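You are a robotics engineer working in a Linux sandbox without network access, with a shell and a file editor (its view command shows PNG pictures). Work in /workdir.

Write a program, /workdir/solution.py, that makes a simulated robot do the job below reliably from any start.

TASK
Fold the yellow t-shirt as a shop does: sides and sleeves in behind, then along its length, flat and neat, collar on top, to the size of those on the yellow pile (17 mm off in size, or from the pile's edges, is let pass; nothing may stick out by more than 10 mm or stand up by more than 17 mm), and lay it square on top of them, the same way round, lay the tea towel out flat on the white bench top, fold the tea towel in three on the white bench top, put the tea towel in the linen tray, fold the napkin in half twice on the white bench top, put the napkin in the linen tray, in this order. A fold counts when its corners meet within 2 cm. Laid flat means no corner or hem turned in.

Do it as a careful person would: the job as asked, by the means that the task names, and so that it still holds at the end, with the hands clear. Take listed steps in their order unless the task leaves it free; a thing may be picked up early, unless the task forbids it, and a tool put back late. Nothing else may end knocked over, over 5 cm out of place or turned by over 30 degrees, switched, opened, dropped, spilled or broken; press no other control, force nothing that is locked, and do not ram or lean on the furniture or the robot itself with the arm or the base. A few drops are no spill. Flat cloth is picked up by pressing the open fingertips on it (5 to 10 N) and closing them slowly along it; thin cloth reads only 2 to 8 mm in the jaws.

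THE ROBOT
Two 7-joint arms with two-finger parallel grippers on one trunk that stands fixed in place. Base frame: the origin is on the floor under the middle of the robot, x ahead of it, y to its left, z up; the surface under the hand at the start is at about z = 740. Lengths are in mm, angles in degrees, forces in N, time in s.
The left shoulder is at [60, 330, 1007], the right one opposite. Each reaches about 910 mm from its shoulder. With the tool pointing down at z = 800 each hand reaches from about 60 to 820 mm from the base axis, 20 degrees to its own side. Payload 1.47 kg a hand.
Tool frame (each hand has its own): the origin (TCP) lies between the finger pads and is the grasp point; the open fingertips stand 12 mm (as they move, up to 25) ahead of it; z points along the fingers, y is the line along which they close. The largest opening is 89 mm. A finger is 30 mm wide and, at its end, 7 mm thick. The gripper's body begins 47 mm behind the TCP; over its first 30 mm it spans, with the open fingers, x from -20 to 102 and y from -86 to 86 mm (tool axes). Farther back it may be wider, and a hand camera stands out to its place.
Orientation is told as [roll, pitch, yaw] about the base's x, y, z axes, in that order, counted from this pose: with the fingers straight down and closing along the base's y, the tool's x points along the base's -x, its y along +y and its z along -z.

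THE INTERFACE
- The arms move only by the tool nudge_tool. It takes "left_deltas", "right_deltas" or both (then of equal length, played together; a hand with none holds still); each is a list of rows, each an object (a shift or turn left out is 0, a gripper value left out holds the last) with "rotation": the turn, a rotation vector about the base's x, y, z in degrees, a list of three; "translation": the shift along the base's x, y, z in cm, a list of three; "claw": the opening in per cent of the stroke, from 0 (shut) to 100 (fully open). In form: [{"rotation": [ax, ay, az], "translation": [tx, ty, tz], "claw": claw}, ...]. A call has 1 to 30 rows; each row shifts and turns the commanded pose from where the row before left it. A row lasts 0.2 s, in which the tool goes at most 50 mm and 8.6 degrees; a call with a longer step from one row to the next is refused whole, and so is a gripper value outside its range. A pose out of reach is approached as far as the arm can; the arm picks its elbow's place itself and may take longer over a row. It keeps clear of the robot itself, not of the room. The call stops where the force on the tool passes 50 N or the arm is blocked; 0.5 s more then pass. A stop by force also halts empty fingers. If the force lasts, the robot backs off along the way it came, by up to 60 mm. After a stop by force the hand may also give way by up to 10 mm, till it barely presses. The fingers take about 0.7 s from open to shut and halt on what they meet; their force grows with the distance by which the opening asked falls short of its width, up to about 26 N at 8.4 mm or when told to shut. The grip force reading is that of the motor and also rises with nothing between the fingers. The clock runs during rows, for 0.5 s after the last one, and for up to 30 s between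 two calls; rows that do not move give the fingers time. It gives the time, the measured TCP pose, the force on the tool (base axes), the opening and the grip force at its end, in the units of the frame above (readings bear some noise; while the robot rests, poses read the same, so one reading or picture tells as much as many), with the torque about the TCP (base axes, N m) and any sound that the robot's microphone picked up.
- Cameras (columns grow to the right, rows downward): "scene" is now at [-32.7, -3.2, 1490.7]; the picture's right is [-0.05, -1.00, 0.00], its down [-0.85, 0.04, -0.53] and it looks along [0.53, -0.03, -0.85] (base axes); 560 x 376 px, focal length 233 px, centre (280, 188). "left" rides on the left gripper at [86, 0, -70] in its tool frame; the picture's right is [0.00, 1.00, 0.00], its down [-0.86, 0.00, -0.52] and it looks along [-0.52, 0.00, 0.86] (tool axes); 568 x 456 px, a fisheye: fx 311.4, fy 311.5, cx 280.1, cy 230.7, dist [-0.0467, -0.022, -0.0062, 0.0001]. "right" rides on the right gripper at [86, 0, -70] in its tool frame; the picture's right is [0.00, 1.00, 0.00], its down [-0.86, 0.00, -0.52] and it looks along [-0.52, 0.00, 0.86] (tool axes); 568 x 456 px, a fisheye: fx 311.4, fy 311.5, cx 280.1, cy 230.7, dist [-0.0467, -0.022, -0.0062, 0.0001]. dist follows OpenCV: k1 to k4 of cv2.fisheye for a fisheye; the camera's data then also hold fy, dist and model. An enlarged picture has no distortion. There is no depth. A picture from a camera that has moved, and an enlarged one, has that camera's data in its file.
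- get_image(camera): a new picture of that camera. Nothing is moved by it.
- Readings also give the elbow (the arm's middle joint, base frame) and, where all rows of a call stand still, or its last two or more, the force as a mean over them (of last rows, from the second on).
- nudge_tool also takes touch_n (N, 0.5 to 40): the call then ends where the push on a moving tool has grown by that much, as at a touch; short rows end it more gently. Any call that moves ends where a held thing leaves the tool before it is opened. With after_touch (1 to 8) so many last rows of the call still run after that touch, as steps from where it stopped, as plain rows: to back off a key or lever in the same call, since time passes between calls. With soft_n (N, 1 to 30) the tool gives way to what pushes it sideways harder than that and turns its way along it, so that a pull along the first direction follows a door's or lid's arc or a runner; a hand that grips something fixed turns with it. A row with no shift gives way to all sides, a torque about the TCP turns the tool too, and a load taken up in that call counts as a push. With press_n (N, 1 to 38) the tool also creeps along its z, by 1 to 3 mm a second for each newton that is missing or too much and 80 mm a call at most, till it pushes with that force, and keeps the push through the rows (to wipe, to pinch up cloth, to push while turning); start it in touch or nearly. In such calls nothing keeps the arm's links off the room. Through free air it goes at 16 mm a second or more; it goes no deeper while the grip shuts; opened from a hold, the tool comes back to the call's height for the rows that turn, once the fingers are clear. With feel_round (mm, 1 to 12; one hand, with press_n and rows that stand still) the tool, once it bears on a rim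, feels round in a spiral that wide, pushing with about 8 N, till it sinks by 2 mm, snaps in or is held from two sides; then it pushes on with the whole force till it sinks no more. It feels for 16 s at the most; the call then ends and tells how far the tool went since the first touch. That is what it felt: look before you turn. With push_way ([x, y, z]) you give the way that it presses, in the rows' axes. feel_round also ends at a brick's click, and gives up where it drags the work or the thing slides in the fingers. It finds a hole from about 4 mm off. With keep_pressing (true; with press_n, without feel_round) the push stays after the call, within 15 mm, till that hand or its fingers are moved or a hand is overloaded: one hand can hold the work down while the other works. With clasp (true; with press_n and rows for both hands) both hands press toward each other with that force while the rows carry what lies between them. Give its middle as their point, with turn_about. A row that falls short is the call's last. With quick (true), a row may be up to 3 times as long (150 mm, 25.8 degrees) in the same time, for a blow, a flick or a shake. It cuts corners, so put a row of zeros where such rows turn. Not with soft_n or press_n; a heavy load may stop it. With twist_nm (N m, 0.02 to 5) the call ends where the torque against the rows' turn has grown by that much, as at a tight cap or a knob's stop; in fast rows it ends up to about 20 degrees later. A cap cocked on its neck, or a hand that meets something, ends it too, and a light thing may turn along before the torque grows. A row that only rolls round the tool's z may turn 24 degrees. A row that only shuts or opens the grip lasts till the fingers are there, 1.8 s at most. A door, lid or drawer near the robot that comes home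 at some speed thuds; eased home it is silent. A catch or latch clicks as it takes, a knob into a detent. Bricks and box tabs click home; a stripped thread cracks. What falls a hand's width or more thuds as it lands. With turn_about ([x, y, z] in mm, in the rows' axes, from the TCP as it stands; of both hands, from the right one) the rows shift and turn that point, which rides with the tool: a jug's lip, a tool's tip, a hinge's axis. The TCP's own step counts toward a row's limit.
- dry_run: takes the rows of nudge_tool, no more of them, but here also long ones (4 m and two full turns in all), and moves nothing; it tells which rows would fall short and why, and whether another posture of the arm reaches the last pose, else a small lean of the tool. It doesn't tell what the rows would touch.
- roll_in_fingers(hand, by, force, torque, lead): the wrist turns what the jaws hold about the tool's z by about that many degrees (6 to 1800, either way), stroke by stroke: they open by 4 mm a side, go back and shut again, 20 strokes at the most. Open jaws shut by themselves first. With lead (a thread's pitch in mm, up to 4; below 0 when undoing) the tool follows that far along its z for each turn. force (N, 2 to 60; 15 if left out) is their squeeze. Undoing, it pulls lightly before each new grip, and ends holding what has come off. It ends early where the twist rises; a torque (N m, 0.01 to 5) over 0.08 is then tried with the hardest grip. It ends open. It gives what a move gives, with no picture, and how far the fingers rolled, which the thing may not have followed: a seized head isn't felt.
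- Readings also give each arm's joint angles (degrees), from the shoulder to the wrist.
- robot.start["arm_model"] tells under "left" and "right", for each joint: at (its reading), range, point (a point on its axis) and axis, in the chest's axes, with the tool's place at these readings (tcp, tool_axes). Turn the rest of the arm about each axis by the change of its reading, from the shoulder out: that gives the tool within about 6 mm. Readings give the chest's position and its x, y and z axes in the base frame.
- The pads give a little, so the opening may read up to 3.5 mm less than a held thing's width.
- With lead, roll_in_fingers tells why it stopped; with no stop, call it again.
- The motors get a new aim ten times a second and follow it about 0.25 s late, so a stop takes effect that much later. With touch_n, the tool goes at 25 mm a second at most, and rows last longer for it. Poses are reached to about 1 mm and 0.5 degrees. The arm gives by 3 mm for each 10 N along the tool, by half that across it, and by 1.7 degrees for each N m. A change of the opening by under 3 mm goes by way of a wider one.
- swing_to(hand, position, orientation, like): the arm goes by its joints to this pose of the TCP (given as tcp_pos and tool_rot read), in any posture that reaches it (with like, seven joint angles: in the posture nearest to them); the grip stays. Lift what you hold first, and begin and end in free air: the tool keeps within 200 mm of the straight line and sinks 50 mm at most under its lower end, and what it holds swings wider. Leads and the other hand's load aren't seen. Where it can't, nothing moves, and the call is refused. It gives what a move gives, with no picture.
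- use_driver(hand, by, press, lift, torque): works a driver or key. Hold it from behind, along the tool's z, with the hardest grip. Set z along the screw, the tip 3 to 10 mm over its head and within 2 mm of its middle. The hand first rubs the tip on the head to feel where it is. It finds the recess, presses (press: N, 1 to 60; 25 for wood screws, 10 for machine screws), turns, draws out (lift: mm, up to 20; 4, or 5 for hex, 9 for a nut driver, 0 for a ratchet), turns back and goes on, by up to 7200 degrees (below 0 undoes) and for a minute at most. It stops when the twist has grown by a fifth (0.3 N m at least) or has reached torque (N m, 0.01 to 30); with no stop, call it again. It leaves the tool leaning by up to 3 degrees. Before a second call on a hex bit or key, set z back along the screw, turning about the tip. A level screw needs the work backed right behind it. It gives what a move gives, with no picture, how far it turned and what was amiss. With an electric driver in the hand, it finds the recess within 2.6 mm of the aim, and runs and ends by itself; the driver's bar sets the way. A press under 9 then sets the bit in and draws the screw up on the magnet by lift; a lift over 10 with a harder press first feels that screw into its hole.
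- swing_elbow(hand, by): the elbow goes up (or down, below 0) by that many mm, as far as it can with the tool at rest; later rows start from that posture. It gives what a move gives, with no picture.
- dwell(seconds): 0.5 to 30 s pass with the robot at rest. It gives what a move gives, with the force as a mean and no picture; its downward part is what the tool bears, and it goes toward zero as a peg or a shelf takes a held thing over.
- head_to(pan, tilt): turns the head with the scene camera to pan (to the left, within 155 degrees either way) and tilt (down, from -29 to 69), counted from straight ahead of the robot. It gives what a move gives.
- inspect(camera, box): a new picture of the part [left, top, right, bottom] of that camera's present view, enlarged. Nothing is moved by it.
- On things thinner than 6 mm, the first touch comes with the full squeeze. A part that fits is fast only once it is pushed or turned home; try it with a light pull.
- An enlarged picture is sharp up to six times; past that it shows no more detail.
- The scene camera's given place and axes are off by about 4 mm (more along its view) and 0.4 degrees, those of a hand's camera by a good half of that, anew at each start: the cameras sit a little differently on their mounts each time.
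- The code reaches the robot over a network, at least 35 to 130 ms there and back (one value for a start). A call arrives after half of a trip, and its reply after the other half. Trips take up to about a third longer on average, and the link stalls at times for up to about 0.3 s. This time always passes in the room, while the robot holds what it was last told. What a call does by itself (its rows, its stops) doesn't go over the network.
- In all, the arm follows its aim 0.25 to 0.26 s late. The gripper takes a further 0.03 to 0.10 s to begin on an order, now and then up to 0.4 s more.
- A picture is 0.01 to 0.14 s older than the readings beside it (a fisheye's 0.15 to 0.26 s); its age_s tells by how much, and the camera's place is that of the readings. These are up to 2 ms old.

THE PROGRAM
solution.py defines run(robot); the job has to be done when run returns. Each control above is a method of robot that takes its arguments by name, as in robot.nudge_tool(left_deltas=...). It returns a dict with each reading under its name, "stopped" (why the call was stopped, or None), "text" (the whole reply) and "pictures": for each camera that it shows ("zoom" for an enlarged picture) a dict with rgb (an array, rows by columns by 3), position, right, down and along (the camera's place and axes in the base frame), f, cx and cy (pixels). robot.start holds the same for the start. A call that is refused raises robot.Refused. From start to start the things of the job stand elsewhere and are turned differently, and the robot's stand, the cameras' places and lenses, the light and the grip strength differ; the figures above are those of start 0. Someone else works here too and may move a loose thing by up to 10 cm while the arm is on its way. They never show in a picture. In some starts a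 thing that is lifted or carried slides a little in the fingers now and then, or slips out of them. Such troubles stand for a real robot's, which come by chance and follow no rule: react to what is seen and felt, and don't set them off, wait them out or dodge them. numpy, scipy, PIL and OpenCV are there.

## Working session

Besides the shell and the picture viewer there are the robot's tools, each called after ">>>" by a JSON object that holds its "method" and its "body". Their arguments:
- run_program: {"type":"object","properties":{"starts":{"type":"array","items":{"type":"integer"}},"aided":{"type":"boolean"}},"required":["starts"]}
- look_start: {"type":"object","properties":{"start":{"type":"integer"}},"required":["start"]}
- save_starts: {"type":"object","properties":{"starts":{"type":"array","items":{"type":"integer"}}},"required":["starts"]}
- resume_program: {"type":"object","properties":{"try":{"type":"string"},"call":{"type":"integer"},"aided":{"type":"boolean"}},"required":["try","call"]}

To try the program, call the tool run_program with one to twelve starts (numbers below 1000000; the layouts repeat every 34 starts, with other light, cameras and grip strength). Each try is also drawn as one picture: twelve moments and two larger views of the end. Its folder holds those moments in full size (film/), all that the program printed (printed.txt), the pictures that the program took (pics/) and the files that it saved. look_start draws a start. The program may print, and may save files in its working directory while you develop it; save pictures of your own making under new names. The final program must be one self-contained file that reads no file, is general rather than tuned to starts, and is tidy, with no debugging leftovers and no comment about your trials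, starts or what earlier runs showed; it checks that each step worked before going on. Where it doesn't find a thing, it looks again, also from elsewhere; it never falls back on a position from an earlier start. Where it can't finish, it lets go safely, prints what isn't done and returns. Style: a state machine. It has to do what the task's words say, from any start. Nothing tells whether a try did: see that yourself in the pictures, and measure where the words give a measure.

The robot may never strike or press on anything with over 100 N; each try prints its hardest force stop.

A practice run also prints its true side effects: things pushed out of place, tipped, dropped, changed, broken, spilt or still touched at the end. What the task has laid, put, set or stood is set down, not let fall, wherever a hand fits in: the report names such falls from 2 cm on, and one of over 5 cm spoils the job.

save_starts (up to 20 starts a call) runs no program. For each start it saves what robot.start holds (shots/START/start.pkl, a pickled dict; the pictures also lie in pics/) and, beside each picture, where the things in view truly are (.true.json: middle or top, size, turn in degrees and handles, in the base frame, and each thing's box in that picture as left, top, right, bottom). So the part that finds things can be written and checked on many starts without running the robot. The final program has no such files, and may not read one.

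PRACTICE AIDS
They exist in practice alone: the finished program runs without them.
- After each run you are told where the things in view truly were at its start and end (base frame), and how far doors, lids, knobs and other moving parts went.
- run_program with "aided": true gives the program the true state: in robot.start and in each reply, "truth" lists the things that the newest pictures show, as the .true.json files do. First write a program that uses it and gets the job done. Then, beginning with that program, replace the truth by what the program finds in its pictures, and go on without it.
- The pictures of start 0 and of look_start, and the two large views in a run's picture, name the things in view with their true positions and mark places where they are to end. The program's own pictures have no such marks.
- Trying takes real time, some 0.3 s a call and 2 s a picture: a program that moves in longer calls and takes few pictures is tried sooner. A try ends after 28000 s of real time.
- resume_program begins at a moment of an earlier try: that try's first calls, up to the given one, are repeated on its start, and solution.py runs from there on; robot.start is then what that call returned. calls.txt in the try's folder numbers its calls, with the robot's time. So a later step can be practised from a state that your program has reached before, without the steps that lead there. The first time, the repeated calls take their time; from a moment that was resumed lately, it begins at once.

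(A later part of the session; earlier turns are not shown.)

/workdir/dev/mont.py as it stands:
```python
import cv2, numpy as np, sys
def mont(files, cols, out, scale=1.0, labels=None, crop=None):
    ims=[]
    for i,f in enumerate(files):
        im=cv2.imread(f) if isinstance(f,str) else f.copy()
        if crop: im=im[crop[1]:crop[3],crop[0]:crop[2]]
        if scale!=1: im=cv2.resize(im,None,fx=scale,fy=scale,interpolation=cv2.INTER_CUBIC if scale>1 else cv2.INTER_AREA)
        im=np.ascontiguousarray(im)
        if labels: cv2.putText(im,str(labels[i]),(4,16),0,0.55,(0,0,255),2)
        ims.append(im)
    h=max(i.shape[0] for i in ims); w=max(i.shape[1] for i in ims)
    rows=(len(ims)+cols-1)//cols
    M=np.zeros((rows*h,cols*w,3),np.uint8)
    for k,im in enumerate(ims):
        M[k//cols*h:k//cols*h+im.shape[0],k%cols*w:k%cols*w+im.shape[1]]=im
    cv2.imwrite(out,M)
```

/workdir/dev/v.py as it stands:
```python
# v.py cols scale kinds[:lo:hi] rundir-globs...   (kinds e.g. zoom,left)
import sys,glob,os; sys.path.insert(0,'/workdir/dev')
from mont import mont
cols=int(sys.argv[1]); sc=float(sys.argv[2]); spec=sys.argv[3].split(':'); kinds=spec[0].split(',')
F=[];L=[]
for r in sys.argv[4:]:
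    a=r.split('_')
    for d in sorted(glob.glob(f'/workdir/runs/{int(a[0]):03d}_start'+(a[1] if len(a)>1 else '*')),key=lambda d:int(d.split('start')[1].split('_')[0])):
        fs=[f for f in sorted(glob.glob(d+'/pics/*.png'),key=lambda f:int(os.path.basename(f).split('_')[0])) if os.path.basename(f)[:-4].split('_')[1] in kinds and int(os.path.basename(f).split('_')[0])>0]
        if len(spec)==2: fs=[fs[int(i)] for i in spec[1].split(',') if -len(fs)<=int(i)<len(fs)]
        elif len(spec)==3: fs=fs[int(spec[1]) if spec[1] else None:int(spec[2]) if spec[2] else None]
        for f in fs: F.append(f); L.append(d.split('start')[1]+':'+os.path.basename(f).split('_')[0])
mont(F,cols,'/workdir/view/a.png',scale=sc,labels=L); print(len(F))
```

>>> {"method": "run_program", "body": {"starts": [0,3,8,29,2,1,11,17,24], "aided": true}}

```text
start 0: the program ran to its end; ended at 121 s after 55 calls; force stops 0; side effects: none; picture: runs/008_start0/film.png
truly, at the start (base frame, mm): yellow t-shirt middle [456.0, 120.0, 742.0], its own corners (two of the hem, then the upper outer ends) [[225.0, 287.0, 742.0], [225.0, -46.0, 742.0], [571.0, -132.0, 743.0], [571.0, 372.0, 743.0]], the middle of its top edge [659.0, 120.0, 742.0], 100% lying open; tea towel middle [357.0, 483.0, 758.0], its own corners [[300.0, 550.0, 741.0], [388.0, 618.0, 752.0], [407.0, 367.0, 741.0], [280.0, 355.0, 741.0]], 28% lying open; white bench top top [565.0, 120.0, 740.0], turned 90.0 degrees; tray top [602.0, 702.0, 745.0], turned -95.0 degrees; napkin middle [387.0, -344.0, 740.0], its own corners [[219.0, -254.0, 740.0], [298.0, -513.0, 740.0], [555.0, -432.0, 740.0], [478.0, -177.0, 740.0]], 100% lying open; linen tray middle [602.0, 702.0, 755.0], turned -95.0 degrees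; folded yellow t-shirt middle [632.0, -317.0, 771.0], turned -88.0 degrees; folded yellow t-shirt middle [637.0, -310.0, 750.0], turned -91.0 degrees
truly, at the end (base frame, mm): yellow t-shirt middle [614.0, -313.0, 795.0], its own corners (two of the hem, then the upper outer ends) [[681.0, -255.0, 783.0], [723.0, -363.0, 790.0], [676.0, -305.0, 788.0], [641.0, -305.0, 787.0]], the middle of its top edge [722.0, -293.0, 783.0], 29% lying open; tea towel middle [357.0, 483.0, 758.0], its own corners [[300.0, 550.0, 741.0], [388.0, 618.0, 752.0], [407.0, 367.0, 741.0], [280.0, 355.0, 741.0]], 28% lying open; white bench top top [565.0, 120.0, 740.0], turned 90.0 degrees; tray top [602.0, 702.0, 745.0], turned -95.0 degrees; napkin middle [387.0, -344.0, 740.0], its own corners [[219.0, -254.0, 740.0], [298.0, -513.0, 740.0], [555.0, -432.0, 740.0], [478.0, -177.0, 740.0]], 100% lying open; linen tray middle [602.0, 702.0, 755.0], turned -95.0 degrees

start 3: the program ran to its end; ended at 110 s after 54 calls; force stops 0; side effects: none; picture: runs/008_start3/film.png
truly, at the start (base frame, mm): yellow t-shirt middle [456.0, 20.0, 742.0], its own corners (two of the hem, then the upper outer ends) [[224.0, 187.0, 742.0], [225.0, -146.0, 742.0], [571.0, -232.0, 743.0], [571.0, 273.0, 743.0]], the middle of its top edge [659.0, 20.0, 742.0], 100% lying open; tea towel middle [357.0, 383.0, 758.0], its own corners [[300.0, 450.0, 741.0], [387.0, 518.0, 752.0], [407.0, 267.0, 741.0], [280.0, 255.0, 741.0]], 28% lying open; white bench top top [565.0, 20.0, 740.0], turned 90.0 degrees; tray top [746.0, 478.0, 745.0], turned 84.0 degrees; napkin middle [367.0, -411.0, 740.0], its own corners [[239.0, -269.0, 740.0], [226.0, -539.0, 740.0], [495.0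, -552.0, 740.0], [509.0, -283.0, 740.0]], 100% lying open; folded yellow t-shirt middle [645.0, -354.0, 771.0], turned -90.0 degrees; folded yellow t-shirt middle [651.0, -348.0, 750.0], turned -93.0 degrees
truly, at the end (base frame, mm): yellow t-shirt middle [646.0, -358.0, 796.0], its own corners (two of the hem, then the upper outer ends) [[716.0, -253.0, 775.0], [767.0, -405.0, 784.0], [710.0, -367.0, 783.0], [664.0, -346.0, 797.0]], the middle of its top edge [741.0, -326.0, 787.0], 28% lying open; tea towel middle [357.0, 383.0, 758.0], its own corners [[300.0, 450.0, 741.0], [387.0, 518.0, 752.0], [407.0, 267.0, 741.0], [280.0, 255.0, 741.0]], 28% lying open; white bench top top [565.0, 20.0, 740.0], turned 90.0 degrees; tray top [746.0, 478.0, 745.0], turned 84.0 degrees; napkin middle [367.0, -411.0, 740.0], its own corners [[239.0, -269.0, 740.0], [226.0, -539.0, 740.0], [495.0, -552.0, 740.0], [509.0, -283.0, 740.0]], 100% lying open; linen tray middle [746.0, 478.0, 755.0], turned 84.0 degrees

start 8: the program ran to its end; ended at 124 s after 62 calls; force stops 0; side effects: none; picture: runs/008_start8/film.png
truly, at the start (base frame, mm): yellow t-shirt middle [456.0, 20.0, 742.0], its own corners (two of the hem, then the upper outer ends) [[225.0, 187.0, 742.0], [225.0, -146.0, 742.0], [571.0, -232.0, 743.0], [571.0, 272.0, 743.0]], the middle of its top edge [659.0, 20.0, 742.0], 100% lying open; tea towel middle [357.0, 383.0, 758.0], its own corners [[300.0, 450.0, 741.0], [388.0, 518.0, 752.0], [407.0, 267.0, 741.0], [280.0, 255.0, 741.0]], 28% lying open; white bench top top [565.0, 20.0, 740.0], turned 90.0 degrees; tray top [697.0, 553.0, 745.0], turned 104.0 degrees; napkin middle [368.0, -408.0, 740.0], its own corners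 [[250.0, -258.0, 740.0], [218.0, -526.0, 740.0], [486.0, -558.0, 740.0], [518.0, -290.0, 740.0]], 100% lying open; folded yellow t-shirt middle [650.0, -355.0, 771.0], turned -87.0 degrees; folded yellow t-shirt middle [656.0, -348.0, 750.0], turned -89.0 degrees
truly, at the end (base frame, mm): yellow t-shirt middle [647.0, -369.0, 794.0], its own corners (two of the hem, then the upper outer ends) [[755.0, -315.0, 786.0], [734.0, -439.0, 792.0], [687.0, -367.0, 796.0], [677.0, -380.0, 787.0]], the middle of its top edge [754.0, -383.0, 785.0], 29% lying open; tea towel middle [357.0, 383.0, 758.0], its own corners [[300.0, 450.0, 741.0], [388.0, 518.0, 752.0], [407.0, 267.0, 741.0], [280.0, 255.0, 741.0]], 28% lying open; white bench top top [565.0, 20.0, 740.0], turned 90.0 degrees; tray top [697.0, 553.0, 745.0], turned 104.0 degrees; napkin middle [368.0, -408.0, 740.0], its own corners [[250.0, -258.0, 740.0], [218.0, -526.0, 740.0], [486.0, -558.0, 740.0], [518.0, -290.0, 740.0]], 100% lying open; linen tray middle [697.0, 553.0, 755.0], turned 104.0 degrees

start 29: the program crashed; ended at 74 s after 32 calls; force stops 0; side effects: none; picture: runs/008_start29/film.png
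truly, at the start (base frame, mm): yellow t-shirt middle [456.0, 70.0, 742.0], its own corners (two of the hem, then the upper outer ends) [[225.0, 237.0, 742.0], [225.0, -96.0, 742.0], [571.0, -182.0, 743.0], [571.0, 322.0, 743.0]], the middle of its top edge [659.0, 70.0, 742.0], 100% lying open; tea towel middle [357.0, 433.0, 758.0], its own corners [[300.0, 500.0, 741.0], [388.0, 568.0, 752.0], [407.0, 317.0, 741.0], [280.0, 305.0, 741.0]], 28% lying open; white bench top top [565.0, 70.0, 740.0], turned 90.0 degrees; tray top [774.0, 616.0, 745.0], turned -75.0 degrees; napkin middle [385.0, -369.0, 740.0], its own corners [[231.0, -256.0, 740.0], [272.0, -523.0, 740.0], [539.0, -482.0, 740.0], [498.0, -215.0, 740.0]], 100% lying open; folded yellow t-shirt middle [653.0, -318.0, 771.0], turned -84.0 degrees; folded yellow t-shirt middle [658.0, -311.0, 750.0], turned -87.0 degrees; linen tray middle [774.0, 616.0, 755.0], turned -75.0 degrees
truly, at the end (base frame, mm): yellow t-shirt middle [460.0, 87.0, 747.0], its own corners (two of the hem, then the upper outer ends) [[229.0, 123.0, 741.0], [235.0, 33.0, 742.0], [580.0, 126.0, 745.0], [555.0, 86.0, 741.0]], the middle of its top edge [658.0, 91.0, 742.0], 55% lying open; tea towel middle [357.0, 433.0, 758.0], its own corners [[300.0, 500.0, 741.0], [388.0, 568.0, 752.0], [407.0, 317.0, 741.0], [280.0, 305.0, 741.0]], 28% lying open; white bench top top [565.0, 70.0, 740.0], turned 90.0 degrees; napkin middle [385.0, -369.0, 740.0], its own corners [[231.0, -256.0, 740.0], [272.0, -523.0, 740.0], [539.0, -482.0, 740.0], [498.0, -215.0, 740.0]], 100% lying open; folded yellow t-shirt middle [653.0, -318.0, 771.0], turned -84.0 degrees; folded yellow t-shirt middle [658.0, -311.0, 750.0], turned -87.0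 degrees
Traceback (most recent call last):
  File "solution.py", line 315, in run
    begin(b); f(b,V); b.show('end')
              ~^^^^^
  File "solution.py", line 224, in shirt
    tuck(b,pts,180,Y,60,[(-25,60,0),(-90,150,0),(-150,240,0)],None,thick=8,clear=14)
    ~~~~^^^^^^^^^^^^^^^^^^^^^^^^^^^^^^^^^^^^^^^^^^^^^^^^^^^^^^^^^^^^^^^^^^^^^^^^^^^^
  File "solution.py", line 176, in tuck
    else: pinch(b,{h:(p,tool(yaws[h])) for h,p in pts.items()},op,thick=thick,**kw)
          ~~~~~^^^^^^^^^^^^^^^^^^^^^^^^^^^^^^^^^^^^^^^^^^^^^^^^^^^^^^^^^^^^^^^^^^^^
  File "solution.py", line 164, in pinch
    for h,(xy,R) in pts.items(): go(b,h,[*xy,zc+hover+30],R)
                                 ~~^^^^^^^^^^^^^^^^^^^^^^^^^
  File "solution.py", line 114, in go
    r=b.swing(h,p,R,like=like(h,p,R))
  File "solution.py", line 59, in swing
    return s.call('swing_to',hand=h,position=[float(v) for v in p],orientation=to_rpy(R).tolist(),**kw)
           ~~~~~~^^^^^^^^^^^^^^^^^^^^^^^^^^^^^^^^^^^^^^^^^^^^^^^^^^^^^^^^^^^^^^^^^^^^^^^^^^^^^^^^^^^^^^
  File "solution.py", line 17, in call
    r=getattr(s.robot,name)(**kw)
Refused: it found no way there; nothing moved

start 2: the program ran to its end; ended at 133 s after 62 calls; force stops 0; side effects: none; picture: runs/008_start2/film.png
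truly, at the start (base frame, mm): yellow t-shirt middle [456.0, 70.0, 742.0], its own corners (two of the hem, then the upper outer ends) [[224.0, 237.0, 742.0], [225.0, -96.0, 742.0], [571.0, -182.0, 743.0], [571.0, 323.0, 743.0]], the middle of its top edge [659.0, 70.0, 742.0], 100% lying open; tea towel middle [357.0, 433.0, 758.0], its own corners [[300.0, 500.0, 741.0], [387.0, 568.0, 752.0], [407.0, 317.0, 741.0], [280.0, 305.0, 741.0]], 28% lying open; white bench top top [565.0, 70.0, 740.0], turned 90.0 degrees; tray top [704.0, 574.0, 745.0], turned -97.0 degrees; napkin middle [363.0, -372.0, 740.0], its own corners [[196.0, -280.0, 740.0], [271.0, -539.0, 740.0], [530.0, -464.0, 740.0], [455.0, -205.0, 740.0]], 100% lying open; linen tray middle [704.0, 574.0, 755.0], turned -97.0 degrees; folded yellow t-shirt middle [754.0, -271.0, 771.0], turned -101.0 degrees; folded yellow t-shirt middle [761.0, -266.0, 750.0], turned -104.0 degrees
truly, at the end (base frame, mm): yellow t-shirt middle [752.0, -289.0, 790.0], its own corners (two of the hem, then the upper outer ends) [[879.0, -290.0, 777.0], [801.0, -408.0, 758.0], [804.0, -311.0, 787.0], [784.0, -275.0, 792.0]], the middle of its top edge [839.0, -313.0, 808.0], 29% lying open; tea towel middle [357.0, 433.0, 758.0], its own corners [[300.0, 500.0, 741.0], [387.0, 568.0, 752.0], [407.0, 317.0, 741.0], [280.0, 305.0, 741.0]], 28% lying open; white bench top top [565.0, 70.0, 740.0], turned 90.0 degrees; tray top [704.0, 574.0, 745.0], turned -97.0 degrees; napkin middle [363.0, -372.0, 740.0], its own corners [[196.0, -280.0, 740.0], [271.0, -539.0, 740.0], [530.0, -464.0, 740.0], [455.0, -205.0, 740.0]], 100% lying open; linen tray middle [704.0, 574.0, 755.0], turned -97.0 degrees

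start 1: the program ran to its end; ended at 49 s after 25 calls; force stops 0; side effects: none; picture: runs/008_start1/film.png
truly, at the start (base frame, mm): yellow t-shirt middle [456.0, -30.0, 742.0], its own corners (two of the hem, then the upper outer ends) [[225.0, 137.0, 742.0], [225.0, -196.0, 742.0], [571.0, -282.0, 743.0], [571.0, 223.0, 743.0]], the middle of its top edge [659.0, -30.0, 742.0], 100% lying open; tea towel middle [357.0, 333.0, 758.0], its own corners [[300.0, 400.0, 741.0], [387.0, 468.0, 752.0], [407.0, 217.0, 741.0], [280.0, 205.0, 741.0]], 28% lying open; white bench top top [565.0, -30.0, 740.0], turned 90.0 degrees; tray top [652.0, 369.0, 745.0], turned -4.0 degrees; napkin middle [384.0, -475.0, 740.0], its own corners [[239.0, -351.0, 740.0], [260.0, -620.0, 740.0], [529.0, -599.0, 740.0], [508.0, -330.0, 740.0]], 100% lying open; linen tray middle [652.0, 369.0, 755.0], turned -4.0 degrees
truly, at the end (base frame, mm): yellow t-shirt middle [847.0, -49.0, 765.0], its own corners (two of the hem, then the upper outer ends) [[701.0, -1.0, 742.0], [698.0, -45.0, 742.0], [817.0, -80.0, 741.0], [853.0, 11.0, 741.0]], the middle of its top edge [870.0, -126.0, 762.0], 22% lying open; tea towel middle [415.0, 164.0, 760.0], its own corners [[359.0, 101.0, 741.0], [455.0, 282.0, 741.0], [469.0, 111.0, 756.0], [444.0, 110.0, 788.0]], 21% lying open; white bench top top [565.0, -30.0, 740.0], turned 90.0 degrees; tray top [652.0, 369.0, 745.0], turned -4.0 degrees; napkin middle [384.0, -475.0, 740.0], its own corners [[239.0, -351.0, 740.0], [260.0, -620.0, 740.0], [529.0, -599.0, 740.0], [508.0, -330.0, 740.0]], 100% lying open; linen tray middle [652.0, 369.0, 755.0], turned -4.0 degrees; folded yellow t-shirt middle [772.0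, -317.0, 771.0], turned -68.0 degrees; folded yellow t-shirt middle [775.0, -309.0, 750.0], turned -71.0 degrees

start 11: the program ran to its end; ended at 59 s after 27 calls; force stops 0; side effects: none; picture: runs/008_start11/film.png
truly, at the start (base frame, mm): yellow t-shirt middle [456.0, -30.0, 742.0], its own corners (two of the hem, then the upper outer ends) [[225.0, 137.0, 742.0], [225.0, -196.0, 742.0], [571.0, -282.0, 743.0], [571.0, 222.0, 743.0]], the middle of its top edge [659.0, -30.0, 742.0], 100% lying open; tea towel middle [357.0, 333.0, 758.0], its own corners [[300.0, 400.0, 741.0], [388.0, 468.0, 752.0], [407.0, 217.0, 741.0], [280.0, 205.0, 741.0]], 28% lying open; white bench top top [565.0, -30.0, 740.0], turned 90.0 degrees; tray top [565.0, 643.0, 745.0], turned -8.0 degrees; napkin middle [386.0, -473.0, 740.0], its own corners [[256.0, -333.0, 740.0], [246.0, -603.0, 740.0], [516.0, -613.0, 740.0], [526.0, -343.0, 740.0]], 100% lying open
truly, at the end (base frame, mm): yellow t-shirt middle [849.0, -61.0, 768.0], its own corners (two of the hem, then the upper outer ends) [[702.0, -24.0, 742.0], [688.0, -67.0, 742.0], [875.0, -124.0, 741.0], [817.0, 2.0, 741.0]], the middle of its top edge [913.0, 11.0, 751.0], 22% lying open; tea towel middle [388.0, 35.0, 747.0], its own corners [[474.0, 168.0, 741.0], [322.0, 199.0, 741.0], [571.0, -85.0, 741.0], [314.0, -201.0, 741.0]], 55% lying open; white bench top top [565.0, -30.0, 740.0], turned 90.0 degrees; tray top [565.0, 643.0, 745.0], turned -8.0 degrees; napkin middle [386.0, -473.0, 740.0], its own corners [[256.0, -333.0, 740.0], [246.0, -603.0, 740.0], [516.0, -613.0, 740.0], [526.0, -343.0, 740.0]], 100% lying open; folded yellow t-shirt middle [692.0, -431.0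, 771.0], turned -92.0 degrees; linen tray middle [565.0, 643.0, 755.0], turned -8.0 degrees; folded yellow t-shirt middle [698.0, -425.0, 750.0], turned -95.0 degrees

start 17: the program ran to its end; ended at 102 s after 47 calls; force stops 0; side effects: none; picture: runs/008_start17/film.png
truly, at the start (base frame, mm): yellow t-shirt middle [456.0, 20.0, 742.0], its own corners (two of the hem, then the upper outer ends) [[225.0, 187.0, 742.0], [225.0, -146.0, 742.0], [571.0, -232.0, 743.0], [571.0, 272.0, 743.0]], the middle of its top edge [659.0, 20.0, 742.0], 100% lying open; tea towel middle [357.0, 383.0, 758.0], its own corners [[300.0, 450.0, 741.0], [388.0, 518.0, 752.0], [407.0, 267.0, 741.0], [280.0, 255.0, 741.0]], 28% lying open; white bench top top [565.0, 20.0, 740.0], turned 90.0 degrees; tray top [673.0, 612.0, 745.0], turned -136.0 degrees; napkin middle [384.0, -412.0, 740.0], its own corners [[242.0, -284.0, 740.0], [256.0, -554.0, 740.0], [526.0, -540.0, 740.0], [512.0, -270.0, 740.0]], 100% lying open; linen tray middle [673.0, 612.0, 755.0], turned -136.0 degrees
truly, at the end (base frame, mm): yellow t-shirt middle [850.0, -13.0, 772.0], its own corners (two of the hem, then the upper outer ends) [[710.0, 37.0, 742.0], [692.0, -40.0, 742.0], [850.0, -70.0, 741.0], [831.0, 27.0, 741.0]], the middle of its top edge [874.0, 49.0, 758.0], 22% lying open; tea towel middle [357.0, 383.0, 758.0], its own corners [[300.0, 450.0, 741.0], [388.0, 518.0, 752.0], [407.0, 267.0, 741.0], [280.0, 255.0, 741.0]], 28% lying open; white bench top top [565.0, 20.0, 740.0], turned 90.0 degrees; tray top [673.0, 612.0, 745.0], turned -136.0 degrees; napkin middle [306.0, -1.0, 740.0], its own corners [[171.0, 113.0, 740.0], [174.0, -115.0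, 740.0], [443.0, -111.0, 740.0], [440.0, 112.0, 740.0]], 86% lying open; linen tray middle [673.0, 612.0, 755.0], turned -136.0 degrees; folded yellow t-shirt middle [755.0, -325.0, 771.0], turned -59.0 degrees; folded yellow t-shirt middle [756.0, -316.0, 750.0], turned -61.0 degrees

start 24: the program did not end by itself; ended at 53 s after 23 calls; force stops 0; side effects: the physics blew up; ew napkin is still touched; picture: runs/008_start24/film.png
truly, at the start (base frame, mm): yellow t-shirt middle [456.0, 20.0, 742.0], its own corners (two of the hem, then the upper outer ends) [[225.0, 187.0, 742.0], [225.0, -146.0, 742.0], [571.0, -232.0, 743.0], [571.0, 272.0, 743.0]], the middle of its top edge [659.0, 20.0, 742.0], 100% lying open; tea towel middle [357.0, 383.0, 758.0], its own corners [[300.0, 450.0, 741.0], [388.0, 518.0, 752.0], [407.0, 267.0, 741.0], [280.0, 255.0, 741.0]], 28% lying open; white bench top top [565.0, 20.0, 740.0], turned 90.0 degrees; tray top [723.0, 585.0, 745.0], turned -21.0 degrees; napkin middle [376.0, -420.0, 740.0], its own corners [[218.0, -314.0, 740.0], [270.0, -578.0, 740.0], [534.0, -526.0, 740.0], [482.0, -262.0, 740.0]], 100% lying open; linen tray middle [723.0, 585.0, 755.0], turned -21.0 degrees
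```

```bash
cd /workdir; grep -H "stop=s" runs/008*/log.txt | cut -c1-200; python3 dev/v.py 6 0.56 zoom:1: 8_0 8_3 8_8 8_29 8_2
```

```text
runs/008_start0/log.txt:[114.0 real 1796] touch stop=stopped in row 1 (right hand): the force on the tool changed by as much as was asked; the commanded pose now lies on the row's line, as far along a
runs/008_start11/log.txt:[46.7 real 635] stretch stop=stopped in row 1 (right hand): the force on the tool changed by as much as was asked; the commanded pose now lies on the row's line, as far along 
runs/008_start17/log.txt:[30.6 real 531] touch stop=stopped in row 1 (right hand): the force on the tool changed by as much as was asked; the commanded pose now lies on the row's line, as far along as
runs/008_start17/log.txt:[50.8 real 620] touch stop=stopped in row 1 (right hand): the force on the tool changed by as much as was asked; the commanded pose now lies on the row's line, as far along as
runs/008_start2/log.txt:[125.7 real 2114] touch stop=stopped in row 1 (right hand): the force on the tool changed by as much as was asked; the commanded pose now lies on the row's line, as far along a
runs/008_start24/log.txt:[31.5 real 288] touch stop=stopped in row 1 (right hand): the force on the tool changed by as much as was asked; the commanded pose now lies on the row's line, as far along as
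runs/008_start24/log.txt:[52.9 real 391] closing stop=stopped in row 1: the simulation cannot go on; the commanded pose is now the measured one
runs/008_start3/log.txt:[102.0 real 1624] touch stop=stopped in row 1 (right hand): the force on the tool changed by as much as was asked; the commanded pose now lies on the row's line, as far along a
runs/008_start8/log.txt:[118.6 real 2081] touch stop=stopped in row 1 (right hand): the force on the tool changed by as much as was asked; the commanded pose now lies on the row's line, as far along a
19
```

View /workdir/view/a.png

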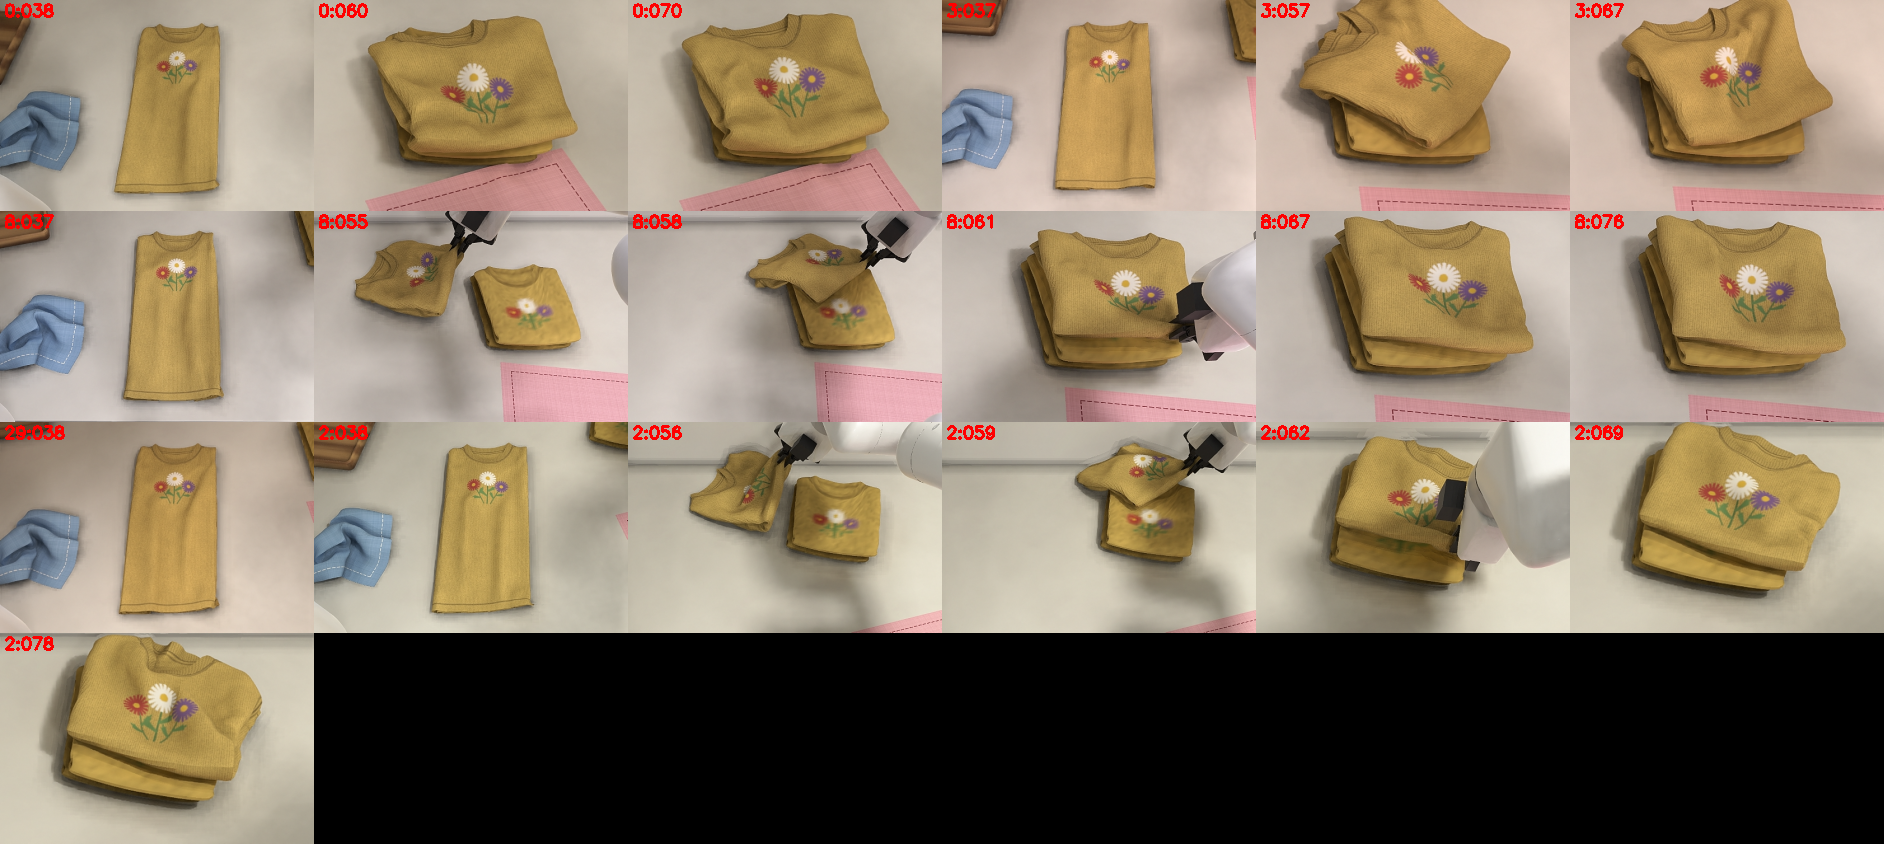

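```bash
cd /workdir; ls; ls dev runs runs/008* | head -100; wc -l dev/*.py
```

```text
__pycache__
dev
pics
runs
shots
solution.py
start0
view
dev:
e1.py
e2.py
e3.py
e4.py
e5.py
e6.py
kin.py
lib0.py
mk.sh
mont.py
v.py
vw.py

runs:
003_start3
004_start15
004_start3
004_start5
004_start8
005_start0
005_start1
005_start11
005_start17
005_start24
005_start29
005_start3
005_start8
006_start1
006_start11
006_start15
006_start17
006_start2
006_start21
006_start24
006_start3
006_start30
006_start5
006_start8
007_start1
007_start11
007_start15
007_start17
007_start2
007_start21
007_start24
007_start3
007_start5
007_start8
008_start0
008_start1
008_start11
008_start17
008_start2
008_start24
008_start29
008_start3
008_start8

runs/008_start0:
calls.txt
film
film.png
log.txt
pics
printed.txt
solution.py

runs/008_start1:
calls.txt
film
film.png
log.txt
pics
printed.txt
solution.py

runs/008_start11:
calls.txt
film
film.png
log.txt
pics
printed.txt
solution.py

runs/008_start17:
calls.txt
film
film.png
log.txt
pics
printed.txt
solution.py

runs/008_start2:
calls.txt
film
film.png
log.txt
   30 dev/e1.py
   29 dev/e2.py
   99 dev/e3.py
   43 dev/e4.py
   33 dev/e5.py
  102 dev/e6.py
   32 dev/kin.py
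  213 dev/lib0.py
   16 dev/mont.py
   13 dev/v.py
   35 dev/vw.py
  645 total
```

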